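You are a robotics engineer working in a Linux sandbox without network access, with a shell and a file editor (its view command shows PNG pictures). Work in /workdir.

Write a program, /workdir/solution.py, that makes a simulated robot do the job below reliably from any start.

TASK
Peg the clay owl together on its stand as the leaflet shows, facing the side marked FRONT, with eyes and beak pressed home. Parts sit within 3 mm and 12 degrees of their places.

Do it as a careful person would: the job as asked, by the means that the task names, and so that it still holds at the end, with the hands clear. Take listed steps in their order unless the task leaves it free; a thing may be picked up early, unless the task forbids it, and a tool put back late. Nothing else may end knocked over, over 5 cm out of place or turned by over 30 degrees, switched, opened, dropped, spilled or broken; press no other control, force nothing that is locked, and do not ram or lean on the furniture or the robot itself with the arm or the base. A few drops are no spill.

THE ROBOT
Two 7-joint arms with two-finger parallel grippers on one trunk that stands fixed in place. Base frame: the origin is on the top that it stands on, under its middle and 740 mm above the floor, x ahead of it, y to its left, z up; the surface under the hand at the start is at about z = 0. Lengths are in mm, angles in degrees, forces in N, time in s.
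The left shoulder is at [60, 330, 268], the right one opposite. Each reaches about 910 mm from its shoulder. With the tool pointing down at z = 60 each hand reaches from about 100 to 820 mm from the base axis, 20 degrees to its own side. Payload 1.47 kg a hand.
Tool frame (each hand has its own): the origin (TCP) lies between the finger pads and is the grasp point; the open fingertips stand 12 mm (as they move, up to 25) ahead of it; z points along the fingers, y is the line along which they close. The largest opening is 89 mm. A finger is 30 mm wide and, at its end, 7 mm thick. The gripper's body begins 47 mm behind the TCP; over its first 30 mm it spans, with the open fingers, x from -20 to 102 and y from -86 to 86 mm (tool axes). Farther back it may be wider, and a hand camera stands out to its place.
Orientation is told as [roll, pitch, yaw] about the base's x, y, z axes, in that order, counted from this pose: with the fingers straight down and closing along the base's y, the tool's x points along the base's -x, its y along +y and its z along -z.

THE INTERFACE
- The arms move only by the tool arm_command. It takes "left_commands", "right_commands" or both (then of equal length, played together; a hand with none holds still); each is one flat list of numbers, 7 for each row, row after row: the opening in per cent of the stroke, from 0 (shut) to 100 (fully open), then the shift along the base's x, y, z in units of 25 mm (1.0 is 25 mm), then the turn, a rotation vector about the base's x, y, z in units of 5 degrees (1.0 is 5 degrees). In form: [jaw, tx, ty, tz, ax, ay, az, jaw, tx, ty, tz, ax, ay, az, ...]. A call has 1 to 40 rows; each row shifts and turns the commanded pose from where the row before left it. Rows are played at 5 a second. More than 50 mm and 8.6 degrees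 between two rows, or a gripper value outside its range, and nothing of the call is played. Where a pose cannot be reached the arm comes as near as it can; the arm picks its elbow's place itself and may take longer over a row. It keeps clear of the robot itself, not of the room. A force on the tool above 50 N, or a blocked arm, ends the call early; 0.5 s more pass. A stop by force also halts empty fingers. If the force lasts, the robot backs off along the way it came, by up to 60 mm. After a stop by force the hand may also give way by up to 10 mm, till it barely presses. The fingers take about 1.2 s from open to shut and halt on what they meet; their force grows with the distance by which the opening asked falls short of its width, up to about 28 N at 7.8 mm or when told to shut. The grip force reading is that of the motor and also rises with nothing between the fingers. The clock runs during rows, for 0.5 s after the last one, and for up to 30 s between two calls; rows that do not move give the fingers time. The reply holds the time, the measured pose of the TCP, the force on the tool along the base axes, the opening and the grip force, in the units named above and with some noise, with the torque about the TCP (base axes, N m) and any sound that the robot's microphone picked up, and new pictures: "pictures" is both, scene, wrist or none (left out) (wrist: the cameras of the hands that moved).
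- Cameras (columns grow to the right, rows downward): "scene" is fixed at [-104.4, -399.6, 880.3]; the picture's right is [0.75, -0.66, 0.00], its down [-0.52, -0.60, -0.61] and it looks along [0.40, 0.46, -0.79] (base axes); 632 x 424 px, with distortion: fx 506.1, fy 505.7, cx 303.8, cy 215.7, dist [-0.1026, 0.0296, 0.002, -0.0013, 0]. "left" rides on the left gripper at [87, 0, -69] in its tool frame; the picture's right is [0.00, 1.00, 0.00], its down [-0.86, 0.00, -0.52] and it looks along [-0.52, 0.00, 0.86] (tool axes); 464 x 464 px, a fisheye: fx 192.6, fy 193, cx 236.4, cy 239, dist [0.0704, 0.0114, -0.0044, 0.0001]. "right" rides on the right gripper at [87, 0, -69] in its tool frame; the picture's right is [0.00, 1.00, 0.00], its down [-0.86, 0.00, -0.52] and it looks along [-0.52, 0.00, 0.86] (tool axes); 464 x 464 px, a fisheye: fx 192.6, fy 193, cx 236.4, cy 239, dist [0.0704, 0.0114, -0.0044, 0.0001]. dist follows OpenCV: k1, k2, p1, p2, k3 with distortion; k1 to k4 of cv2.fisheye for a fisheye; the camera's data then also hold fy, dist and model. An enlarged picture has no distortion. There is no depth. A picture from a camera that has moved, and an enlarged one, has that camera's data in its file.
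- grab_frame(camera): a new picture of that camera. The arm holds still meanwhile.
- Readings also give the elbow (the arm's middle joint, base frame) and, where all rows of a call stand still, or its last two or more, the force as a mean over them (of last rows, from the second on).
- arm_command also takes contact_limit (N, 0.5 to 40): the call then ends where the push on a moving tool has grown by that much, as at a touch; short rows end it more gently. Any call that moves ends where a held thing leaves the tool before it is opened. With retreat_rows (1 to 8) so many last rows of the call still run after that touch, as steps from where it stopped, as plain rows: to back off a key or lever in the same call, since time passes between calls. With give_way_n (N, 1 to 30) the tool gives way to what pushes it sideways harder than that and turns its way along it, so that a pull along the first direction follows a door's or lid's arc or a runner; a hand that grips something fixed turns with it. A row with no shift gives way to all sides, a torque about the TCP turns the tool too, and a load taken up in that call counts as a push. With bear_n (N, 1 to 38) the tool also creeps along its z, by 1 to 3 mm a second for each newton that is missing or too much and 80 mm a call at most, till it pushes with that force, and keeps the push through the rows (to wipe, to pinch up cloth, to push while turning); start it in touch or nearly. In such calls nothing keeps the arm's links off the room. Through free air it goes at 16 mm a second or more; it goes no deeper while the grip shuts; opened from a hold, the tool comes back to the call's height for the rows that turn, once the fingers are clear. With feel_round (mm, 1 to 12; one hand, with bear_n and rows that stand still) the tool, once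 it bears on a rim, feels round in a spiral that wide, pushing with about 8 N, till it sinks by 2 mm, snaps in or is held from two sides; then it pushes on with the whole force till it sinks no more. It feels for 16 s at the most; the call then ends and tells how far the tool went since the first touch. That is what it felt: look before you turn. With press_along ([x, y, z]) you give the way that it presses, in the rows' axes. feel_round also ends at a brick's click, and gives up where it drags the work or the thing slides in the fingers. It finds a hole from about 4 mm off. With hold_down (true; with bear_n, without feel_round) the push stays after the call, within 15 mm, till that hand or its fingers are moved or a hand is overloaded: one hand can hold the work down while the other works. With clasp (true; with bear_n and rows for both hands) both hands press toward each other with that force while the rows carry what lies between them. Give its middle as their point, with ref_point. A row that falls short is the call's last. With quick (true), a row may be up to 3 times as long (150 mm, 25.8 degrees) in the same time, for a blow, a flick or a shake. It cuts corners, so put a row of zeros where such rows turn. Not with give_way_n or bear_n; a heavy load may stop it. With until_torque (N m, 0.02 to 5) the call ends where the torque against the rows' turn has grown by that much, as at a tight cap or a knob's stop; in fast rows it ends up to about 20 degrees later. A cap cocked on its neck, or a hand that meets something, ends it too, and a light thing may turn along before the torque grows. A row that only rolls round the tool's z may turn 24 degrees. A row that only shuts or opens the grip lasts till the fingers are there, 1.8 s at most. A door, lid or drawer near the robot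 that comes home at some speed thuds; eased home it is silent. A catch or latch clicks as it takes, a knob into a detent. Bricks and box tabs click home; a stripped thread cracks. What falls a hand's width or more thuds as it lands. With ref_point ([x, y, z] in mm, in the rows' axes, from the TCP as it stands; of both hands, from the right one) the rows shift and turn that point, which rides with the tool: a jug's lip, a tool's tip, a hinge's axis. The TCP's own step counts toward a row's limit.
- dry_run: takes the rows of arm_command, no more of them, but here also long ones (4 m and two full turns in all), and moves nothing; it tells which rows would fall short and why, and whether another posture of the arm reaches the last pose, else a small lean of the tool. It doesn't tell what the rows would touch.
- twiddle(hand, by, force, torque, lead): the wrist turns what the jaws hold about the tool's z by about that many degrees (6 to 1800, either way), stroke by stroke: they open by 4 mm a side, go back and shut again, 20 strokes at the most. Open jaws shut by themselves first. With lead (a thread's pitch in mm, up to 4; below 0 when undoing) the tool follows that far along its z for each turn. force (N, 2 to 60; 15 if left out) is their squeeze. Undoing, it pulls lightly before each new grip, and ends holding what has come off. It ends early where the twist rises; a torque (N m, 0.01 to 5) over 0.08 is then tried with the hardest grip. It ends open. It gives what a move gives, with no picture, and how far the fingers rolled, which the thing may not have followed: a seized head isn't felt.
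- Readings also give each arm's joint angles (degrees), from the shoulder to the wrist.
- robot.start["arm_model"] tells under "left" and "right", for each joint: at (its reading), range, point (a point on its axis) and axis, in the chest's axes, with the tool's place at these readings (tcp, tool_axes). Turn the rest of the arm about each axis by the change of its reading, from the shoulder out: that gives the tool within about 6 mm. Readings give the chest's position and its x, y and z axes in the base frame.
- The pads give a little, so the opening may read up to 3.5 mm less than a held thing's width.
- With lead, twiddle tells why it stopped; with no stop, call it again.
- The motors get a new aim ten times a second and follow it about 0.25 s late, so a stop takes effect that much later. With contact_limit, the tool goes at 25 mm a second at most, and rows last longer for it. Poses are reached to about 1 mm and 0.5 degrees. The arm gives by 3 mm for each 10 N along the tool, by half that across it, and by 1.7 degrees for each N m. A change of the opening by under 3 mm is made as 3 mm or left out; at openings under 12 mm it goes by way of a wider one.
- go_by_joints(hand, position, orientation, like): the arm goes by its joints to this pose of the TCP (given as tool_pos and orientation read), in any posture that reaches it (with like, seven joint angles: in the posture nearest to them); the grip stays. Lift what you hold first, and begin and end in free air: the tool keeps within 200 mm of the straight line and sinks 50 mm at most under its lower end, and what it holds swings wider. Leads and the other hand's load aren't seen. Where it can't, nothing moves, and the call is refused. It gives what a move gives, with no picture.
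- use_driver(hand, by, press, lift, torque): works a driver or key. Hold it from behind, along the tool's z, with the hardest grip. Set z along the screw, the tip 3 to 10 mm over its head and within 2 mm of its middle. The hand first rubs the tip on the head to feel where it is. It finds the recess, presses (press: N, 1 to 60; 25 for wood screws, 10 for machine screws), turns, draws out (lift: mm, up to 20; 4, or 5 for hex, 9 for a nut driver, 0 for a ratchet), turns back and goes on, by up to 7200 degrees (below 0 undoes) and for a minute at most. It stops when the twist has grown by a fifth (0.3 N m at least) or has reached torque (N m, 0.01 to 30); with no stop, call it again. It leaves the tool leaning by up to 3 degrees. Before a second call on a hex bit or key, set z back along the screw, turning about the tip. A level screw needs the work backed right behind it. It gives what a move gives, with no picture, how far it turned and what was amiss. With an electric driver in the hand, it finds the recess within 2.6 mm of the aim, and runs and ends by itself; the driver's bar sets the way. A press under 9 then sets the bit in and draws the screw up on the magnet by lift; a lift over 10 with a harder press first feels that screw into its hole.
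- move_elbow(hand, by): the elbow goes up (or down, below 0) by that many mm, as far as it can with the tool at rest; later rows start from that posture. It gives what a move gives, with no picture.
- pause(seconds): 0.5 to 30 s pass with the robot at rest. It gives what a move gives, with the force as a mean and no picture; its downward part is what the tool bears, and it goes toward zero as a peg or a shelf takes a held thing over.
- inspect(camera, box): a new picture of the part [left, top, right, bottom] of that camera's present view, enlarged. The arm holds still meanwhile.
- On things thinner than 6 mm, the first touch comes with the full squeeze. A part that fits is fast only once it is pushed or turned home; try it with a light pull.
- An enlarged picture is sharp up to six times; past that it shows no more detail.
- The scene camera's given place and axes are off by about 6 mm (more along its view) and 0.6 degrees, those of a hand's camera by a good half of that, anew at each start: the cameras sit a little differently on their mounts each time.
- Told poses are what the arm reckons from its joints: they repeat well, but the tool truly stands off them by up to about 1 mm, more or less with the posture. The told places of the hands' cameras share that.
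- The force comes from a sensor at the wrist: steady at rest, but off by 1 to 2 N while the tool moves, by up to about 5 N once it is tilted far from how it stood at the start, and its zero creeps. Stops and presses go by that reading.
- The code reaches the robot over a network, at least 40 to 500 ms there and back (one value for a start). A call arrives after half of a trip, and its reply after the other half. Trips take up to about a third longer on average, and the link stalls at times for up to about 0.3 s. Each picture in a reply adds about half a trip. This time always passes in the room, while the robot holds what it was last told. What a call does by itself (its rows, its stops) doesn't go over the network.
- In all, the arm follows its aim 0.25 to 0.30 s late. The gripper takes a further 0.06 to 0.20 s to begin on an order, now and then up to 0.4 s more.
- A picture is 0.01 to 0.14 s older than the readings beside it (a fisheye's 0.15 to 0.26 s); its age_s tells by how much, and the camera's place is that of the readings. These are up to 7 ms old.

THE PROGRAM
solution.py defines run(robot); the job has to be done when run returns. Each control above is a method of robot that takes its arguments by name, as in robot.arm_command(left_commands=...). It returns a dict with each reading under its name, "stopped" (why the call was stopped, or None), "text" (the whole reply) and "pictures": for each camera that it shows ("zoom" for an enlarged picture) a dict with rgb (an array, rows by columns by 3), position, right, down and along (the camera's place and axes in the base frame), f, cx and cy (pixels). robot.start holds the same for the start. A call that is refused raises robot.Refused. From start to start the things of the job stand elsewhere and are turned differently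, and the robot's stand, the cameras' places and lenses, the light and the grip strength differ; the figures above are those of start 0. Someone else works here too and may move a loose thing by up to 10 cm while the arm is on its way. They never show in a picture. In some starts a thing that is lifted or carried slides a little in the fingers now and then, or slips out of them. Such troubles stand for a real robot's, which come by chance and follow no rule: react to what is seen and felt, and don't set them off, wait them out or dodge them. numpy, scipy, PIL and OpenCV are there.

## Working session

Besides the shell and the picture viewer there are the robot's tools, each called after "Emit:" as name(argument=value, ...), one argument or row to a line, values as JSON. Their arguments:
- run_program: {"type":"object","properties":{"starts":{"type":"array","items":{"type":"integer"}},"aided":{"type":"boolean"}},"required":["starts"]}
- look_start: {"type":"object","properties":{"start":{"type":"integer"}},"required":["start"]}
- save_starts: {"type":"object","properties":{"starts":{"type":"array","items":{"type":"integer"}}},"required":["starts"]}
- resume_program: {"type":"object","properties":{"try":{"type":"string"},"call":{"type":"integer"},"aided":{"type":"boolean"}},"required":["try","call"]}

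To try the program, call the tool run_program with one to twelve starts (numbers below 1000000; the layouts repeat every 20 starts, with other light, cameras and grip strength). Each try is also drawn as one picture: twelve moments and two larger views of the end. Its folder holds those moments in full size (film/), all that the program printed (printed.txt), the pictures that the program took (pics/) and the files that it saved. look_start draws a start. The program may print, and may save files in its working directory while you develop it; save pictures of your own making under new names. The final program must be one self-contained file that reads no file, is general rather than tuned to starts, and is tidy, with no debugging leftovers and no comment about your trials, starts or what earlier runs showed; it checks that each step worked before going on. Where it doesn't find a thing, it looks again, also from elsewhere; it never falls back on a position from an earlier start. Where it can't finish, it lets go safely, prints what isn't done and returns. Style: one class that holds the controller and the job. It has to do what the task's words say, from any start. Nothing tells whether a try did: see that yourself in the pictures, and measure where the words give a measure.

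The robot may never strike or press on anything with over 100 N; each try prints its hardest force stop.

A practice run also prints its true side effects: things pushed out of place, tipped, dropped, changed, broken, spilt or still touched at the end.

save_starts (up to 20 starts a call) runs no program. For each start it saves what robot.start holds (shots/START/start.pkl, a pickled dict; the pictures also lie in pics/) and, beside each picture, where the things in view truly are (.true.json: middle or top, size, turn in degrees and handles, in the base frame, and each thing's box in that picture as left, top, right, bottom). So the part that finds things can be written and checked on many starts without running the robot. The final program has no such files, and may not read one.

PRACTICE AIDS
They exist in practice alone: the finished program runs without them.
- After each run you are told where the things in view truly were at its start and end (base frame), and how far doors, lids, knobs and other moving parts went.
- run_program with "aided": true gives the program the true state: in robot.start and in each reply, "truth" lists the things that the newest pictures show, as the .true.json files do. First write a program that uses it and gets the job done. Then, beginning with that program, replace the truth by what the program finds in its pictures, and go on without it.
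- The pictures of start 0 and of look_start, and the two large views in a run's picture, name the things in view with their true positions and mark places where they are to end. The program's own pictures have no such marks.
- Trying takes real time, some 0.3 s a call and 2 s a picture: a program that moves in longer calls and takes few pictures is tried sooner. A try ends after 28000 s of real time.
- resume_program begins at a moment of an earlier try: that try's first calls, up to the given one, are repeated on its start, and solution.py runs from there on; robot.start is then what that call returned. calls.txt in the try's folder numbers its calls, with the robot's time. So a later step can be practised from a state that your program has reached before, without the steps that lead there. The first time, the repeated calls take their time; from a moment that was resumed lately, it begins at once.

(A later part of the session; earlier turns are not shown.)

```bash
cd /workdir && cat src/f_finding.py src/g_grasps.py
```

```text
# ---------------------------------------------------------------- finding things in pictures

MAP_CORNER, MAP_SIZE, MAP_STEP = np.array([-150.0, 850.0]), (550, 850), 2.0
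FOOTPRINTS = {  # kind: (height, middle, size, turns) of the patch that it shows from above
    "stand": (20, 0, (150, 150), range(-45, 45, 5)),
    "leaflet": (0, 18, (36, 420), range(-30, 31, 2)),
    "low block": (20, 0, (95, 200), range(-90, 90, 4)),
    "tall block": (10, 0, (75, 100), range(-90, 90, 6)),
}


def new_thing(kind, T, doubt=(5, 10)):
    """A thing at pose T, which may be off by about doubt (mm, degrees)."""
    return Record(kind=kind, shape=SHAPES[kind], T=T, doubt=doubt, step=None, agreement=0.0, seen=0)


def middle_of(thing):
    return apply(thing.T, thing.shape.middle)


def lowest(shape, T):
    return apply(T, shape.hull)[:, 2].min()


def as_solids(things):
    return [(thing.T, thing.shape.pieces) for thing in things]


def nudged(T, step):
    return pose(T[:3, 3] + step[:3], turn(step[3:]) @ T[:3, :3])


def edge_terms(thing, view, solids, reach):
    """The thing's edges in a view: points, their pull on the picture, how far off they lie, and weights."""
    points, normals, colours = outline(thing.shape, thing.T, view, solids)
    if not len(points):
        return None
    points = apply(thing.T, points)
    scale = view.lens.K[0, 0] / ((points.mean(0) - view.T[:3, 3]) @ view.T[:3, 2])
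    pixels, pull = pixel_pull(view, points, normals)
    reach = int(np.clip(reach * scale, 3, 45))
    miss, sure = find_edges(view, pixels, normals, colours, reach)
    detail = colours != thing.shape.colour
    return Record(points=points, pull=pull, miss=miss, detail=detail,
                  weight=sure * np.where(detail, 0.5, 0.15) / (1 + (4 * miss / reach) ** 2),
                  met=(sure > 0.08) & (np.abs(miss) < max(1.2, 0.3 * scale)))


def adjust(things, views, others, reaches, mounts=None):
    """Fits the poses of things to their edges in the views, while each view may be off by its slack.

    With mounts, the places of the cameras on the hands are fitted too.  Sets each thing's agreement."""
    views = [Record(**vars(view)) for view in views]
    doubts = [t.doubt for t in things] + [v.slack for v in views] + [(4, 0.5) if mounts else (1e-4, 1e-4)] * 2
    stiffness = np.concatenate([np.repeat(d, 6 // len(d)) for d in doubts]) ** -2.0
    moved = np.zeros(len(stiffness))
    for reach in reaches:
        H, G = np.diag(stiffness), -stiffness * moved
        for i, thing in enumerate(things):
            solids = as_solids(t for t in things + others if t is not thing)
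            met, detail = [np.zeros(0, bool)], [np.zeros(0, bool)]
            for j, view in enumerate(views):
                terms = edge_terms(thing, view, solids + view.robot, reach)
                if terms:
                    on_thing, on_view = (np.c_[terms.pull, np.radians(np.cross(terms.points - centre, terms.pull))]
                                         for centre in (thing.T[:3, 3], view.T[:3, 3]))
                    J = np.zeros((len(on_view), len(doubts), 6))
                    J[:, i], J[:, len(things) + j] = on_thing, -on_view
                    J[:, HANDS.index(view.hand) - 2] = (-on_view.reshape(-1, 3) @ view.T[:3, :3]).reshape(-1, 6)
                    J = J.reshape(len(J), -1)
                    H += J.T @ (J * terms.weight[:, None])
                    G += J.T @ (terms.weight * terms.miss)
                    met.append(terms.met)
                    detail.append(terms.detail)
            met, detail = np.concatenate(met), np.concatenate(detail)
            worth = np.where(detail, min(4, 0.5 * (~detail).sum() / max(detail.sum(), 1) + 0.2), 1)
            thing.agreement, thing.seen = (met * worth).sum() / max(worth.sum(), 1), len(met)
        step = np.linalg.solve(H, G)
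        moved += step
        step = step.reshape(-1, 6)
        for item, by in zip(things + views, step):
            item.T = nudged(item.T, by)
        for hand, by in zip(HANDS, step[-2:]) if mounts else ():
            mounts[hand] = mounts[hand] @ nudged(np.eye(4), by)
            for view in views:
                if view.hand == hand:
                    view.T = view.T @ nudged(np.eye(4), by)


def covered(view, solids, grown):
    """The pixels of a view that show the given solids, or come close to them."""
    height, width = view.rgb.shape[:2]
    grid = np.dstack(np.meshgrid(np.arange(1.5, width, 4), np.arange(1.5, height, 4)))
    points = view.T[:3, 3] + 2000 * rays(view, grid)
    mask = hidden(view.T[:3, 3], points, solids, grown).reshape(grid.shape[:2])
    return cv2.resize(mask.astype(np.float32), None, fx=4, fy=4)[:height, :width] > 0.2


def from_above(view, z=0.0):
    """A view turned straight down, so that the plane at height z appears as a map."""
    eye = view.T[:3, 3]
    f = (eye[2] - z) / MAP_STEP
    cx, cy = (eye[:2] - MAP_CORNER) * [1, -1] / MAP_STEP
    grid = np.dstack(np.meshgrid(*map(np.arange, MAP_SIZE))) * [MAP_STEP, -MAP_STEP] + MAP_CORNER
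    pixels = project(view, np.dstack([grid, np.full(grid.shape[:2], z)]))
    if view.shown is None:
        view.shown = np.uint8(~covered(view, view.robot, 8) & (view.rgb.max(-1) > 12))
        view.shown = cv2.erode(view.shown, np.ones((5, 5), np.uint8), borderValue=0)
    return Record(T=pose(eye, np.diag([1.0, -1, -1])), rgb=sample(view.rgb, pixels), shown=sample(view.shown, pixels) > 0,
                  lens=Record(K=np.array([[f, 0, cx], [0, f, cy], [0, 0, 1]]), model=None, dist=()), robot=[])


def table_edges(views):
    """The least and greatest x and y of the green top, and whether a wall stands at its left and its right."""
    maps = [from_above(view) for view in views]
    shown = sum(m.shown.astype(int) for m in maps)
    green, grey = (sum(likeness(m.rgb, c) * m.shown for m in maps) > 0.6 * shown + 0.01 for c in ("green", "grey"))
    green = cv2.morphologyEx(green.astype(np.uint8), cv2.MORPH_OPEN, np.ones((9, 9), np.uint8))
    (top, bottom), (near, far) = (np.flatnonzero(green.sum(axis) > 50)[[0, -1]] for axis in (1, 0))
    walls = [grey[rows, near:far].sum() >= 0.5 * (shown[rows, near:far] > 0).sum()
             for rows in (slice(max(top - 40, 0), top), slice(bottom, bottom + 40))]
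    return np.array([[near, bottom], [far, top]]) * [MAP_STEP, -MAP_STEP] + MAP_CORNER, walls


def find_fixture(kind, views, known, edges):
    """The rough pose of a large thing, from the patch that it makes on the green top; None if there is none."""
    z, middle, size, yaws = FOOTPRINTS[kind]
    maps = [from_above(view, z) for view in views]
    shown = [m.shown & ~covered(m, as_solids(known), 0) for m in maps]
    patch = sum((2 * likeness(m.rgb, SHAPES[kind].colour) - 1) * s for m, s in zip(maps, shown)) / (sum(shown) + 0.1)
    reach = int(norm(size) / 2 / MAP_STEP) + 20
    grid = np.dstack(np.meshgrid(*[np.arange(-reach, reach + 1)] * 2)) * [MAP_STEP, -MAP_STEP]
    (near, bottom), (far, top) = ((edges - MAP_CORNER) / [MAP_STEP, -MAP_STEP]).astype(int)
    found = []
    for yaw in yaws:
        local = grid @ turn(Z * yaw)[:2, :2]
        out = (np.abs(local - (middle, 0)) - np.array(size) / 2).max(-1)
        inside, around = out < 0, (out > 0) & (out < 25)
        if kind == "leaflet":
            around = around * np.where(local[..., 0] < 0, 1, 3 * (local[..., 0] < size[0]))
        score = cv2.filter2D(np.float32(patch), -1, np.float32(inside / inside.sum() - around / around.sum()))
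        _, best, _, place = cv2.minMaxLoc(score[top:bottom, near:far - 30])
        found.append((best, *(np.add(place, (near, top)) * [MAP_STEP, -MAP_STEP] + MAP_CORNER), 0, yaw))
    return level(*max(found)[1:]) if max(found)[0] > 0.7 else None


def patches(view, known, grown, z=10.0):
    """The patches of clay colour in a view that none of the known things explains."""
    rgb = cv2.GaussianBlur(view.rgb, (0, 0), 0.8)
    shown = ~covered(view, view.robot, 5) if view.shown is None else view.shown
    red, blue, light = tints(rgb)
    out = []
    for name, colours in (("red", ("brown", "orange")), ("grey", ("grey",))):
        alike = as_solids(t for t in known if t.shape.colour in colours or t.kind == "leaflet")
        mask = (likeness(rgb, name) > 0.6) & shown & ~covered(view, alike, grown)
        if name == "grey":
            mask &= (red > -0.06) & (blue > -0.09)
        count, labels, stats, centres = cv2.connectedComponentsWithStats(
            cv2.morphologyEx(mask.astype(np.uint8), cv2.MORPH_OPEN, np.ones((2, 2), np.uint8)))
        for i in np.flatnonzero(stats[1:, 4] >= 8) + 1:
            place = at_height(view, centres[i], z)[0]
            way = place - view.T[:3, 3]
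            slant = unit(way) @ view.T[:3, 2]
            area = stats[i, 4] * (norm(way) / view.lens.K[0, 0]) ** 2 * slant ** 3
            if 45 < area < 12000:
                colour = name if name == "grey" else "orange" if np.median((red + blue)[labels == i]) < -0.12 else "brown"
                out.append(Record(place=place, area=area, colour=colour, eye=view.T[:3, 3], way=unit(way)))
    return out


def crossing(lines):
    """The point nearest to the lines of sight of some patches."""
    across = [np.eye(3) - np.outer(p.way, p.way) for p in lines]
    return np.linalg.solve(sum(across) + 1e-3 * np.eye(3),
                           sum(M @ p.eye for M, p in zip(across, lines)) + 1e-3 * lines[0].place)


def off_line(patch, point):
    return norm(np.cross(point - patch.eye, patch.way))


def resting(shape):
    """Attitudes in which a shape is likely to lie."""
    tilts = [turn(X * tilt) for tilt in shape.rests]
    return np.array([turn(Z * yaw) @ R for R in tilts for yaw in range(0, 360, 10)])


def recognise(kinds, views, known, middle, area, random, like=None):
    """The part, of one of these kinds, that fits best what the views show about a point; it may be known to lie like a pose."""
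    maps, best = {}, None
    for kind in kinds:
        shape = SHAPES[kind]
        if shape.colour not in maps:
            maps[shape.colour] = [edge_map(view, shape.colour, as_solids(known)) for view in views]
        attitudes = np.concatenate([resting(shape)] * 4 + [ATTITUDES])
        if like is not None:
            attitudes = Rotation.from_rotvec(random.normal(0, 0.45, (500, 3))).as_matrix() @ like[:3, :3]
        spread = max(1.0, np.sqrt(area) - shape.reach) / 2
        middles = middle + random.normal(0, 1, (len(attitudes), 3)) * [spread, spread, 1]
        for _, T in likely_poses(shape, views, maps[shape.colour], middles, attitudes):
            thing = new_thing(kind, T)
            adjust([thing], views, known, (2.5, 1.5, 1.0))
            if thing.agreement > 0.4:
                adjust([thing], views, known, (1.0, 0.6, 0.4))
            if lowest(shape, thing.T) > -2.5 and (best is None or thing.agreement > best.agreement):
                best = thing
            if best and best.agreement > 0.88:
                return best
    return best


def breast_contrast(T, view):
    """How much paler the places of the body's dots are than the clay between them; None if they face away."""
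    if unit(view.T[:3, 3] - apply(T, BREAST_DOTS[4])) @ -T[:3, 0] < 0.35:
        return None
    gaps = BREAST_DOTS[[1, 2, 4, 6, 7]]
    dots, clay = (sample(view.rgb, project(view, apply(T, p))[None])[0, :, 1] for p in (gaps, gaps + (0.8, 0, -6)))
    return np.median(dots / clay)


# ---------------------------------------------------------------- grasps

STROKE = 88.8
LEAST_GAP = 0.7
FLIGHT_FLOOR = 62.0
JOINT_EFFORT = np.array([1.3, 1.3, 1, 1, 0.8, 0.8, 0.6])
CAMERA_TURNS = np.array([spin(Z * roll) @ spin(-X * nod) for roll in range(0, 360, 45) for nod in (0, 28)])
PAD_PLACES = np.array(list(product((0, -5, 5, -8.5, 8.5, -10.5, 10.5, -12, 12), (3, 4, 5, 6.5, 8.5, 12, 18))))


def fingertip(opening):
    return knuckle(opening)[1] + 60.8


@lru_cache(None)
def hand_points(shut, opened, fine):
    """Points on the hand as it opens from one width to another, each with the room that it is to keep."""
    out = []
    for i, part in enumerate(hand_pieces(shut)[:2] + hand_pieces(opened)):
        points = surface(part.points, 2.5 if i < 4 else 6.0) if fine else part.points
        out.append(np.c_[points, 4 * ramp(points[:, 2], 5, -40)])
    return np.concatenate(out)


def gaps(points, poses, solids):
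    """For each of some poses, the least room that points keep from the table and the solids, up to 4 mm."""
    poses = np.reshape(poses, (-1, 4, 4))
    world = points[:, :3] @ poses[:, :3, :3].transpose(0, 2, 1) + poses[:, None, :3, 3]
    gap, alive = np.minimum((world[..., 2] - points[:, 3]).min(1), 4), np.zeros(2 * len(poses))
    for T, part in ((T, part) for T, pieces in solids for part in pieces):
        if (gap > 0).sum() < 0.7 * len(alive):
            alive = np.flatnonzero(gap > 0)
            if not len(alive):
                break
            cloud = np.ascontiguousarray(world[alive].reshape(-1, 3).T)
            low, high = cloud.min(1), cloud.max(1)
        centre, half = apply(T, part.middle), np.abs(T[:3, :3]) @ part.half + 8
        if (centre + half > low).all() and (centre - half < high).all():
            near = np.flatnonzero(np.abs(cloud[2] - centre[2]) < half[2])
            near = near[(np.abs(cloud[0, near] - centre[0]) < half[0]) & (np.abs(cloud[1, near] - centre[1]) < half[1])]
            if len(near):
                room = piece_distance(part, (cloud[:, near].T - T[:3, 3]) @ T[:3, :3]) - points[near % len(points), 3]
                np.minimum.at(gap, alive[near // len(points)], room)
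    return gap


def gap_cost(gap):
    return np.where(gap < LEAST_GAP, np.inf, 1.3 * np.maximum(2.5 - gap, 0) ** 2)


def new_grasp(tool, width, cost=0.0):
    """A hold on a part: the tool's pose in the part's axes, and the width between the pads."""
    return Record(tool=tool, width=round(width), cost=cost, key=tool.tobytes())


def grasps(shape, T):
    """Ways to hold a part that lies at T, the best first."""
    up, out = T[2, :3], []
    for middle, axis, dislike in shape.grips:
        slope = 90 - angle_between(axis, up)
        for slant in (0,) if not 4 < abs(slope) < 50 else (0, slope / 2, np.clip(slope, -30, 30)):
            closing = turn(unit(np.cross(up, axis)) * slant) @ axis
            skin = shape.skin - middle
            across = np.abs(skin @ closing)
            half = across[norm(np.cross(skin, axis)) < 3].max()
            skin, across = skin[across > half - 0.5], across[across > half - 0.5]
            for sign, lean in product((1, -1) if shape.twins or abs(up[2]) < 0.98 else (1,), range(0, 360, 10)):
                R = turn_onto(Y, closing) @ turn(Y * lean) @ np.diag([sign, sign, 1])
                tilt = angle_between(R[:, 2], -up)
                if tilt > 92:
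                    continue
                x, z = (skin @ R[:, ::2]).T[:, None] + (PAD_PLACES * [1, -1]).T[..., None]
                widths = 2 * (across * ((np.abs(x) < 15.7) & (z < 0.5) & (z > -40))).max(1)
                for (aside, depth), width in zip(PAD_PLACES, widths):
                    if 0 < width < 2 * half + 2.8:
                        edge = np.array([15.2 - abs(aside), depth]) / (1 if half < 20 else 2)
                        cost = (dislike + 0.15 * abs(slant) + (tilt / 45) ** 2 + (R[:, 0] @ up < -0.3)
                                + (0.3 * np.maximum(7 - edge, 0) ** 2).sum() + 0.02 * (abs(aside) + depth))
                        tool = pose(middle - R @ (aside, 0, fingertip(width) - depth), R)
                        out.append(new_grasp(tool, width, cost))
    for width in {g.width for g in out}:
        same = [g for g in out if g.width == width]
        for g, cost in zip(same, gap_cost(gaps(hand_points(width, width + 5, False), [T @ g.tool for g in same], []))):
            g.bound = g.cost + cost
    return sorted((g for g in out if g.bound < np.inf), key=lambda g: g.bound)


def twins_of(shape, T):
    count = shape.twins or 24
    return np.array([T @ spin(Z * 360 * k / count) for k in range(count)])


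def new_site(shape, poses, costs, outs, solids):
    """A place of a part: the poses that it may have there, their costs and first shifts out, and what stands round it."""
    return Record(shape=shape, poses=np.array(poses), costs=np.array(costs), outs=np.array(outs), solids=solids,
                  rough={}, checked={})


def rough_costs(site, options):
    """What each of some grasps costs at each pose of a site, going by the room round the corners of the hand."""
    fresh = [g for g in options if g.key not in site.rough]
    for width in {g.width for g in fresh}:
        same = [g for g in fresh if g.width == width]
        gap = gaps(hand_points(width, width + 5, False), [site.poses @ g.tool for g in same], site.solids)
        site.rough.update(zip((g.key for g in same), site.costs + gap_cost(gap).reshape(len(same), -1)))
    return [site.rough[g.key] for g in options]


def laid(shape, place, yaw, tilt, above=0.0):
    """The pose of a part that lies over a place on the table."""
    T = level(*place, 0, yaw) @ spin(X * tilt) @ pose(-shape.middle)
    return shifted(T, Z * (above - lowest(shape, T)))


def misfit(shape, T, seat):
    """Where a part sits in its seat's axes, and by what angle it is turned from it."""
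    off = inverse(seat) @ nearest_twin(shape, T, seat)
    return off[:3, 3], angle_of(off)
```

```bash
cd /workdir && cat src/h_builder.py
```

```text
class OwlBuilder:
    """Finds the parts, plans the arms' moves and pegs the owl together."""

    def __init__(self, robot):
        self.robot, self.reply = robot, robot.start
        self.random = np.random.default_rng(1)
        self.jaws = {hand: 100.0 for hand in HANDS}
        self.held = {hand: None for hand in HANDS}
        self.things, self.walls, self.wall_solids, self.obstacles, self.strains = [], [], [], [], {}
        self.edges = None
        pictures = robot.start["pictures"]
        self.gains = {camera: white_balance(picture["rgb"]) for camera, picture in pictures.items()}
        self.lenses = {hand: lens_of(pictures[hand]) for hand in HANDS}
        self.told_mounts = {hand: inverse(self.tool(hand)) @ camera_pose(pictures[hand]) for hand in HANDS}
        self.mounts = {hand: np.eye(4) for hand in HANDS}

    # ------------------------------------------------------------ readings and plain moves

    def tool(self, hand):
        return tool_pose(self.reply, hand)

    def joints(self, hand):
        return np.array(self.reply[hand + "_joint angles"], float)

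    def width(self, hand):
        return self.reply[hand + "_width"]

    def note(self, reply):
        """Takes in new readings; tells whether the call ran to its end."""
        self.reply = reply
        for hand, thing in self.held.items():
            if thing:
                thing.T = self.tool(hand) @ thing.grip
        if reply["stopped"]: LOG("STOP", reply["stopped"][:90])  #DEV
        if "out of reach" in reply["text"]: LOG("SHORT", [l for l in reply["text"].split("\n") if "reach" in l or "angles" in l])  #DEV
        return not reply["stopped"] and "out of reach" not in reply["text"]

    def move(self, hand, way, step=30.0, rest=0, **options):
        """Moves the tool straight from pose to pose, so many mm in each row, then holds it for some rows."""
        rows, A = [], self.tool(hand)
        for B in np.reshape(way, (-1, 4, 4)):
            shift, turned = B[:3, 3] - A[:3, 3], turn_vector(B[:3, :3] @ A[:3, :3].T)
            count = int(max(1, np.ceil(norm(shift) / step), np.ceil(norm(turned) / 8)))
            rows += [[self.jaws[hand], *shift / count / 25, *turned / count / 5]] * count
            A = B
        rows += [[self.jaws[hand]] + [0] * 6] * rest
        return all(self.note(self.robot.arm_command(**{hand + "_commands": np.ravel(rows[i:i + 40]).tolist()}, **options))
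                   for i in range(0, len(rows), 40))

    def set_jaws(self, hand, opening):
        wanted = float(np.clip(100 * opening / STROKE, 0, 100))
        if wanted != self.jaws[hand]:
            self.jaws[hand] = wanted
            self.move(hand, [], rest=3)

    def settle(self):
        self.note(self.robot.pause(seconds=0.5))

    # ------------------------------------------------------------ keeping clear

    def named(self, kind):
        return next((thing for thing in self.things if thing.kind == kind), None)

    def standing(self, but=None):
        """The known things that are in no hand."""
        return [t for t in self.things if t is not but and all(t is not h for h in self.held.values())]

    def map_obstacles(self):
        self.strains = {}
        self.obstacles = self.walls + TRUNK_BOXES
        for thing in self.standing():
            if thing.kind == "leaflet":
                self.obstacles.append(box(thing.T @ spin(Y * 28), (-2, -215, 0), (300, 215, 303)))
            elif thing.shape.grips:
                self.obstacles.append(box(thing.T, thing.shape.hull.min(0), thing.shape.hull.max(0)))
            else:
                self.obstacles += [box(thing.T, p.middle - p.half, p.middle + p.half) for p in thing.shape.pieces[:3]]

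    def on_tool(self, hand):
        """Balls that cover a hand and what it holds."""
        balls, thing = hand_balls(self.width(hand)), self.held[hand]
        return np.r_[[[*apply(thing.grip, thing.shape.middle), thing.shape.reach]], balls] if thing else balls

    def ball_room(self, centres, radii, floor):
        """The least room that balls keep from the obstacles and from a height."""
        distance, low = centres[..., 2] - floor, max(floor + 10, (centres[..., 2] - radii).min() - 30)
        for block in self.obstacles:
            if block.top > low:
                distance = np.minimum(distance, box_distance(block, centres))
        return (distance - radii).min(-1)

    def room(self, hand, joints, working=False, other=None):
        """The room that an arm has to spare in each of some postures, also toward its limits and singular postures.

        At work the hand itself is checked elsewhere; on the way it keeps above all loose things, and clear
        of the other arm, which has the given postures or stands as it does."""
        centres, radii, links = arm_balls(hand, joints, hand_balls(40) if working else self.on_tool(hand))
        outer = (links >= 2) & (links < (8 if working else 9))
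        margins = np.select([links == 8, links == 6], [10, 12 if working else 22], 32)
        room = [self.ball_room(centres[:, outer], (radii + margins)[outer], 10 if working else FLIGHT_FLOOR),
                2 * (joint_room(np.atleast_2d(joints)) - 12), 300 * (agility(hand, joints) - 0.095)]
        for link, (first, last), gap in SELF_GAPS:
            a, b = links == link, (first <= links) & (links <= last)
            room.append(2 * (ball_gap(centres[:, a], radii[a], centres[:, b], radii[b]) - gap))
        theirs, their_radii, their_links = arm_balls(OTHER[hand], self.joints(OTHER[hand]) if other is None else other,
                                                     self.on_tool(OTHER[hand]))
        k = their_links <= (1 if working else 8)
        room.append(ball_gap(centres, radii, theirs[:, k].reshape(-1, 3), np.tile(their_radii[k], len(theirs))) - 42)
        return np.min(room, 0)

    def strain(self, hand, joints, working=False, other=None):
        """How awkward postures are; inf where they cannot be taken."""
        room, sag = self.room(hand, joints, working, other), elbow_sag(hand, joints)
        return np.where((room > 0) & (sag < 65), 4 * ramp(room, 30, 0) ** 2 + (sag / 28) ** 2, np.inf)

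    def try_sweeps(self, hand, starts, ends):
        """The postures in which the arm ends as its tool goes the way of some sweeps, and what each costs."""
        count = int((np.abs(ends - starts) * JOINT_EFFORT).max() / 4) + 3
        track = np.r_[starts[None], follow(hand, starts, tool_of(hand, np.linspace(starts, ends, count)[1:]))]
        room = self.room(hand, track.reshape(-1, 7)).reshape(count, -1)
        free = (room >= np.minimum(np.maximum.accumulate(room) - 2, 0)).all(0) & (room[-1] > 0)
        free &= np.abs(np.diff(track, axis=0)).max((0, 2)) < 15
        cost = 0.5 + norm((ends - starts) * JOINT_EFFORT) / 60 + 2 * ramp(room[count // 5:], 25, 0).max(0)
        return track[-1], np.where(free, cost, np.inf)

    def route(self, hand, goals, costs, judge):
        """Sweeps that take the tool to where one of the goal postures has it, and the arm to a posture that the judge likes.

        The arm places its elbow itself, by the least motion of its joints; so a tree of foreseen postures is grown."""
        nodes = [Record(joints=self.joints(hand), cost=0, legs=[], tried=np.zeros(len(goals)))]
        for attempt in range(14):
            joints = np.array([node.joints for node in nodes])
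            hope = norm((joints[:, None] - goals) * JOINT_EFFORT) / 60 + [0.5 * node.cost + node.tried for node in nodes]
            hope += costs + self.random.normal(0, 0.3 + 0.1 * attempt, hope.shape)
            starts, chosen = np.unravel_index(np.argsort(hope, axis=None)[:16], hope.shape)
            ends, spent = self.try_sweeps(hand, joints[starts], goals[chosen])
            total = spent + costs[chosen] + [nodes[i].cost for i in starts]
            if total.min() < np.inf:
                total[total < np.inf] += judge(ends[total < np.inf])
            if total.min() < np.inf:
                k = total.argmin()
                return nodes[starts[k]].legs + [(joints[starts[k]], goals[chosen[k]])]
            for i, k in zip(starts, chosen):
                nodes[i].tried[k] = 100
            share = self.random.uniform(0.1, 1, (8, len(starts), 1))
            aims = (joints[starts] + share * (goals[chosen] - joints[starts])).reshape(-1, 7)
            aims += self.random.normal(0, 18 + 2 * attempt, aims.shape) / JOINT_EFFORT
            aims = aims[self.strain(hand, aims) < np.inf][:20]
            if len(aims):
                starts = norm((joints[:, None] - aims) * JOINT_EFFORT).argmin(0)
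                for i, aim, end, cost in zip(starts, aims, *self.try_sweeps(hand, joints[starts], aims)):
                    if cost < np.inf:
                        nodes.append(Record(joints=end, cost=nodes[i].cost + cost, legs=nodes[i].legs + [(joints[i], aim)],
                                            tried=np.zeros(len(goals))))
        LOG("no route", hand, len(nodes), len(goals))  #DEV
        return None

    def go(self, hand, goals, costs, judge):
        """Takes an arm through free air to about one of some postures; tells whether it got there."""
        for _ in range(4):
            legs = self.route(hand, goals, costs, judge)
            if not legs:
                return False
            for i, leg in enumerate(legs):
                way = sweep(hand, *leg)
                track = follow(hand, self.joints(hand), way)[:, 0]
                if i and self.room(hand, track).min() < -4 or not self.move(hand, way, step=48, rest=1):
                    break
                if np.abs(track[-1] - self.joints(hand)).max() > 8: LOG("QERR", hand, leg[0].round(), track[-1].round(), (self.joints(hand) - track[-1]).round(), self.room(hand, track).min())  #DEV
            else:
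                if judge(self.joints(hand)[None])[0] < np.inf:
                    return True
        return False

    def go_to_any(self, options, other=None):
        """Takes a hand to one of its tool poses, given as {hand: (poses, costs)}; gives the hand, or None."""
        found = []
        for hand, (poses, costs) in options.items():
            joints, which = postures(hand, poses, 18, 18, 40)
            costs = np.asarray(costs)[which] + (elbow_sag(hand, joints) / 28) ** 2
            hope = costs + norm((joints - self.joints(hand)) * JOINT_EFFORT) / 60
            order = np.argsort(hope)[:1500]
            strain = self.strain(hand, joints[order], other=other) if len(order) else np.zeros(0)
            order, strain = order[strain < np.inf][:300], strain[strain < np.inf][:300]
            if len(order):
                found.append(((hope[order] + strain).min(), hand, joints[order], costs[order] + strain / 2))
        for _, hand, goals, costs in sorted(found, key=lambda f: f[0]):
            if self.go(hand, goals, costs, lambda joints: self.strain(hand, joints, other=other)):
                return hand
        return None

    def make_way(self, hand, other):
        """Parks an arm on its own side, clear of the given postures of the other one."""
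        places = list(product((150, 280, 400), (260, 360, 460), (240, 380, 500), range(-135, 136, 45)))
        poses = [pose((x, -y * SIDE[hand], z), turn(Z * yaw) @ TOOL_DOWN) for x, y, z, yaw in places]
        return self.go_to_any({hand: (poses, [-y / 100 for _, y, _, _ in places])}, other)

    def track(self, hand, joints, way):
        """The postures, as (steps, N, 7), in which an arm at work follows a way from N given ones, and their strain."""
        steps = [T for A, B in zip(way, way[1:]) for T in straight(A, B, 25, 8)]
        track = np.r_[joints[None], follow(hand, joints, steps)]
        strain = self.strain(hand, track.reshape(-1, 7), True).reshape(len(track), -1).max(0)
        return track, np.where(np.abs(np.diff(track, axis=0)).max((0, 2)) < 20, strain, np.inf)

    def tracks_out(self, hand, way):
        """All tracks on which an arm can follow a way out into open air, and their strain."""
        joints = postures(hand, way[0], 8)[0]
        joints = joints[self.strain(hand, joints, True) < np.inf] if len(joints) else joints
        if not len(joints):
            return None, np.array([np.inf])
        track, strain = self.track(hand, joints, way)
        centres, radii, links = arm_balls(hand, track[-1], np.zeros((0, 4)))
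        high = self.ball_room(centres[:, links >= 5], radii[links >= 5] + 32, FLIGHT_FLOOR) > 0
        return track, np.where(high, strain, np.inf)

    def stage(self, hand, way):
        """Takes the hand to the outer end of a way, in a posture from which it can follow the way in."""
        self.map_obstacles()
        track, strain = self.tracks_out(hand, way)
        if strain.min() == np.inf:
            return False
        track, strain, other = track[:, strain < np.inf], strain[strain < np.inf], OTHER[hand]
        likely = track[:, np.argmin(strain + norm((track[-1] - self.joints(hand)) * JOINT_EFFORT) / 60)]
        for attempt in range(2):
            if attempt or self.crowds(hand, likely):
                swept = np.r_[likely, np.linspace(self.joints(hand), likely[-1], 5)]
                if not (self.make_way(other, swept) or self.make_way(other, likely)):
                    continue
            if self.go(hand, track[-1], strain / 2, lambda joints: self.track(hand, joints, way[::-1])[1]):
                inward = self.track(hand, self.joints(hand)[None], way[::-1])[0][:, 0]
                return not self.crowds(hand, inward) or bool(self.make_way(other, inward))
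        return False

    def crowds(self, hand, track):
        """Whether the other arm stands close to any of these postures."""
        centres, radii, _ = arm_balls(hand, track, self.on_tool(hand))
        theirs, their_radii, links = arm_balls(OTHER[hand], self.joints(OTHER[hand]), self.on_tool(OTHER[hand]))
        return ball_gap(centres, radii, theirs[0, links >= 2], their_radii[links >= 2]).min() < 55

    # ------------------------------------------------------------ looking

    def view_of(self, camera, picture):
        T = camera_pose(picture)
        if camera in HANDS:
            T = pose((self.tool(camera) @ self.told_mounts[camera])[:3, 3], T[:3, :3]) @ self.mounts[camera]
        return Record(rgb=np.float32(picture["rgb"] * self.gains[camera]), T=T, lens=lens_of(picture), hand=camera,
                      robot=robot_solids(self.reply) + [(np.eye(4), TRUNK.pieces)], slack=(0.4, 0.05), shown=None)

    def camera(self, hand):
        return Record(T=self.tool(hand) @ self.told_mounts[hand] @ self.mounts[hand], lens=self.lenses[hand])

    def frame(self, hand):
        return self.view_of(hand, self.robot.grab_frame(camera=hand)["pictures"][hand])

    def zoom(self, hand, point, size):
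        """An enlarged view of what lies within so many mm about a point."""
        camera = self.camera(hand)
        half = np.clip(np.arctan(size / 2 / norm(point - camera.T[:3, 3])) * camera.lens.K[0, 0], 38, 130)
        middle = np.clip(project(camera, point), half, 464 - half)
        edges = np.r_[middle - half, middle + half].round().astype(int).tolist()
        return self.view_of(hand, self.robot.inspect(camera=hand, box=edges)["pictures"]["zoom"])

    def sees(self, hand, point, solids, farthest=420):
        camera = self.camera(hand).T
        way = point - camera[:3, 3]
        return (norm(way) < farthest and angle_between(way, camera[:3, 2]) < 45
                and not hidden(camera[:3, 3], point + 12 * all_round(6), robot_solids(self.reply), 6).any()
                and not hidden(camera[:3, 3], point[None], solids).any())

    def aim(self, points, earlier=(), hands=HANDS, heights=(52, 75), distance=250, but=None, other=None):
        """Brings a free hand's camera to where it sees the points from a new side; gives that hand, or None."""
        self.map_obstacles()
        points = np.atleast_2d(points)
        hands = [hand for hand in hands if not self.held[hand]]
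        solids = as_solids(t for t in self.things if t is not but) + [(np.eye(4), TRUNK.pieces)]
        solids += robot_solids(self.reply, [hand for hand in HANDS if hand not in hands])
        sides = []
        for around, height in product(np.arange(0, 360, 15) + self.random.uniform(0, 15), heights):
            side = turn(Z * around) @ turn(-Y * height) @ X
            cost = 25 * hidden(points[0] + side * distance, points, solids, 1.0, 3.0).mean()
            for view in earlier:
                cost += 12 * ramp(abs(unit(view.T[:3, 3] - points[0]) @ side), 0.4, 1) ** 2
            sides.append((cost, side))
        sides.sort(key=lambda s: s[0])
        for chosen, reach in ((sides[:len(sides) // 2], distance), (sides, 1.4 * distance)):
            cameras = np.array([pose(points[0] + side * reach, turn_onto(Z, -side)) for _, side in chosen])
            cameras = (cameras[:, None] @ CAMERA_TURNS).reshape(-1, 4, 4)
            costs = np.repeat([cost for cost, _ in chosen], len(CAMERA_TURNS))
            hand = self.go_to_any({h: (cameras @ inverse(self.told_mounts[h]), costs) for h in hands}, other)
            if hand:
                return hand
        return None

    def look_round(self, point, size, count, views=(), **options):
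        """Adds enlarged views of a point, from different sides, till there are so many."""
        views = list(views)
        for _ in range(count - len(views)):
            hand = self.aim(point, views, **options)
            if hand:
                views.append(self.zoom(hand, point, size))
        return views

    # ------------------------------------------------------------ learning what is where

    def find_room(self, frames):
        """Finds the walls, the stand, the leaflet and the peg blocks, as far as they are not known."""
        self.edges, (left_wall, right_wall) = table_edges(frames)
        (_, right), (far, left) = self.edges
        spans = (((far - 8, -2000, -50), (2000, 2000, 2000)),
                 ((-2000, left - 5, -50), (2000, 2000, 2000 if left_wall else 60)),
                 ((-2000, -2000, -50), (2000, right + 5, 2000 if right_wall else 60)))
        self.walls = [box(np.eye(4), *span) for span in spans]
        self.wall_solids = [(np.eye(4), [piece(corners(*span), None) for span in spans])]
        self.find_fixtures(frames)

    def find_fixtures(self, frames):
        for kind in FOOTPRINTS:
            T = None if self.named(kind) else find_fixture(kind, frames, self.standing(), self.edges)
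            if T is not None:
                self.things.append(new_thing(kind, T, (8, 8, 0.5, 0.2, 0.2, 4)))

    def fit_fixture(self, thing, views, turns, mounts=None):
        """Fits a large thing closely, trying it turned in so many ways."""
        trials = [new_thing(thing.kind, thing.T @ spin(Z * 360 * k / turns), thing.doubt) for k in range(turns)]
        for trial in trials:
            trial.mounts = mounts and dict(mounts)
            adjust([trial], views, self.standing(thing), (14, 9, 6, 3, 2, 1, 1), trial.mounts)
        best = max(trials, key=lambda trial: trial.agreement)
        LOG("fixture", thing.kind, best.T[:3, 3], [round(t.agreement, 2) for t in trials]); SHOW(thing.kind, views, [best])  #DEV
        if best.agreement > 0.4:
            thing.T, thing.agreement = best.T, best.agreement
            if mounts:
                mounts.update(best.mounts)

    def calibrate(self):
        """Measures the stand, and by it how each camera sits on its hand."""
        stand, views = self.named("stand"), []
        for hand in HANDS:
            own = self.look_round(apply(stand.T, (0, 0, 45)), 200, 2, hands=[hand], heights=(60, 85), but=stand)
            views += self.look_round(apply(stand.T, (0, 0, 45)), 200, 4, own, hands=[hand], heights=(38, 50), but=stand)
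            self.make_way(hand, None)
        self.fit_fixture(stand, views, 4, self.mounts)
        LOG("mounts", [(m[:3, 3], turn_vector(m[:3, :3])) for m in self.mounts.values()])  #DEV
        return stand.agreement > 0.6

    def overlook(self, spread):
        """Wide views of the whole table from above."""
        frames = []
        (_, right), (far, left) = self.edges
        for hand, y in (("left", min(left - 250, 280)), ("right", max(right + 250, -280))):
            for x in (170, far - 300):
                point = np.array([x, y, 0]) + self.random.uniform(-spread, spread, 3) * [1, 2, 0]
                if self.aim(point, hands=[hand], heights=(80,), distance=380):
                    frames.append(self.frame(hand))
        return frames

    def missing(self):
        kinds = [step.kind for step in STEPS]
        return [kind for kind in SHAPES if sum(t.kind == kind for t in self.things) < kinds.count(kind)]

    def spots(self, frames):
        """Places where wide views show clay that belongs to no known thing, the likeliest first."""
        spots = []
        for frame in frames:
            for patch in patches(from_above(frame), self.things, 5):
                place = patch.place[:2]
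                if (place > np.maximum(self.edges[0] + 15, (-60, -900))).all() and (place < self.edges[1] - 20).all():
                    spot = next((s for s in spots if s.colour == patch.colour
                                 and off_line(patch, s.place) < 12 + 0.4 * np.sqrt(s.area)), None)
                    if spot is None:
                        spots.append(spot := Record(**vars(patch), lines=[], views=[]))
                    spot.lines.append(patch)
                    place = crossing(spot.lines)
                    spot.place = place if 0 < place[2] < 130 else min(spot.lines, key=lambda p: p.way[2]).place
                    spot.area = np.median([p.area for p in spot.lines])
        return sorted(spots, key=lambda s: -min(s.area, 300) * min(len(s.lines), 3) / (2 if s.colour == "grey" else 1))

    def supports(self):
        return [t for t in self.things if t.kind in ("stand", "low block", "tall block")]

    def examine(self, spot, waiting):
        """Looks closely at a spot and takes in the parts that lie there; the waiting spots share the looks."""
        for count in (2, 3, 5):
            kinds = [kind for kind in self.missing() if (SHAPES[kind].colour == "grey") == (spot.colour == "grey")]
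            if not kinds:
                return
            for _ in range(count - len(spot.views)):
                hand = self.aim(spot.place + 8 * Z, spot.views)
                for s in [spot] + waiting if hand else ():
                    sight = self.camera(hand).T[:3, 3] - s.place
                    if s is spot or (len(s.views) < 2 and len(s.lines) > 1 and unit(sight)[2] > 0.7
                                     and self.sees(hand, s.place + 15 * Z, as_solids(self.things))
                                     and all(angle_between(sight, v.T[:3, 3] - s.place) > 30 for v in s.views)):
                        s.views.append(self.zoom(hand, s.place, 50 + np.sqrt(s.area)))
            while kinds:
                seen = [[p for p in patches(view, self.things, 1.5, spot.place[2])
                         if (p.colour == "grey") == (spot.colour == "grey") and p.area > 70
                         and off_line(p, spot.place) < 20 + 0.4 * np.sqrt(spot.area)] for view in spot.views]
                sets = [s for s in product(*[s[:4] for s in seen if s]) if len(s) > 1]
                if not sets:
                    if any(seen) and count == 2:
                        break
                    return
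                lines = min(sets, key=lambda s: sum(off_line(p, crossing(s)) + 0.1 * off_line(p, spot.place) for p in s))
                kinds.sort(key=lambda k: abs(np.log(SHAPES[k].area / max(p.area for p in lines)))
                           + 3 * np.mean([SHAPES[k].colour != p.colour for p in lines]))
                thing = recognise(kinds, spot.views, self.things, crossing(lines), max(p.area for p in lines), self.random)
                LOG("examine", spot.place, spot.colour, round(spot.area), len(spot.views), thing and (thing.kind, round(thing.agreement, 2), middle_of(thing), round(angle_between(thing.T[:3, 2], Z)), lowest(thing.shape, thing.T).round(1))); SHOW("examine", spot.views, [thing] if thing else [])  #DEV
                if not thing or thing.agreement < {2: 0.8, 3: 0.7, 5: 0.55}[count]:
                    if count == 3 and (not thing or thing.agreement < 0.3):
                        return
                    break
                self.take_in(thing, spot.views)
                kinds = [kind for kind in kinds if kind in self.missing()]

    def take_in(self, thing, views):
        """Adds a part to the known things; the body's front is told by its dots."""
        height = lowest(thing.shape, thing.T)
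        if abs(height) < 1.5:
            thing.T = shifted(thing.T, -Z * height * 0.7)
        if thing.shape.twins == 0:
            thing.T = min((thing.T @ spin(Z * a) for a in range(180)), key=lambda T: abs(T[2, 0]))
        self.things.append(thing)
        for _ in range(4) if thing.kind == "body" else ():
            sides = thing.T, thing.T @ spin(Z * 180)
            front, back = ([c - 1.1 for c in (breast_contrast(T, view) for view in views) if c] for T in sides)
            LOG("dots", np.round(front, 2), np.round(back, 2))  #DEV
            if max(front + back, default=0) > 0.03:
                thing.T = sides[int(sum(back) > sum(front))]
                break
            views = self.look_round(middle_of(thing), 100, len(views) + 1, views, heights=(40,), but=thing)

    def gather(self, frames=(), wanted=None):
        """Looks for the parts whose places are not known, from new places each time."""
        for attempt in range(4):
            if not (wanted in self.missing() if wanted else self.missing()):
                return
            frames = frames if frames and not attempt else self.overlook(40 * attempt)
            self.find_fixtures(frames)
            for thing in self.supports():
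                if not thing.agreement:
                    views = self.look_round(middle_of(thing), 2.3 * thing.shape.reach, 2, distance=300, but=thing)
                    self.fit_fixture(thing, views, 2 // thing.shape.twins)
            spots = self.spots(frames)[:18]
            LOG("spots", [(s.place.round(), s.colour, round(s.area), len(s.lines)) for s in spots])  #DEV
            while spots:
                spot = spots.pop(0)
                if all(norm(middle_of(t) - spot.place) > 0.6 * t.shape.reach for t in self.things if t.shape.grips):
                    self.examine(spot, spots[:12])

    def forget(self, thing):
        LOG("forget", thing.kind)  #DEV
        self.things = [t for t in self.things if t is not thing]

    def unmoved(self, hand):
        """Forgets the loose things that a wide view shows to be gone; tells whether all are still there."""
        frame, gone = self.frame(hand), []
        for thing in self.standing():
            points = apply(thing.T, thing.shape.core)
            way = points - frame.T[:3, 3]
            shown = (angle_between(way, frame.T[:3, 2]) < 58) & (norm(way) < 25 * thing.shape.reach)
            shown &= ~hidden(frame.T[:3, 3], points, frame.robot + as_solids(t for t in self.things if t is not thing), 3, 25)
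            bare = likeness(sample(frame.rgb, project(frame, points)[None])[0], "green") > 0.5
            if thing.step is None and thing.kind != "stand" and (bare & shown).sum() > 0.35 * len(points):
                gone.append(thing)
        for thing in gone:
            self.forget(thing)
        return not gone

    def get_bearings(self):
        """Learns the room and the cameras' mounts, and finds all parts; tells whether the stand was found."""
        frames = [self.view_of(camera, picture) for camera, picture in self.robot.start["pictures"].items()]
        self.find_room(frames)
        for attempt in range(3):
            if self.named("stand") and self.calibrate():
                frames = self.overlook(0)
                self.forget(self.named("leaflet"))
                self.find_room(frames + [self.view_of("scene", self.robot.start["pictures"]["scene"])])
                self.gather(frames)
                return True
            frames += self.overlook(30 * attempt)
            self.things = []
            self.find_room(frames)
        return False
```

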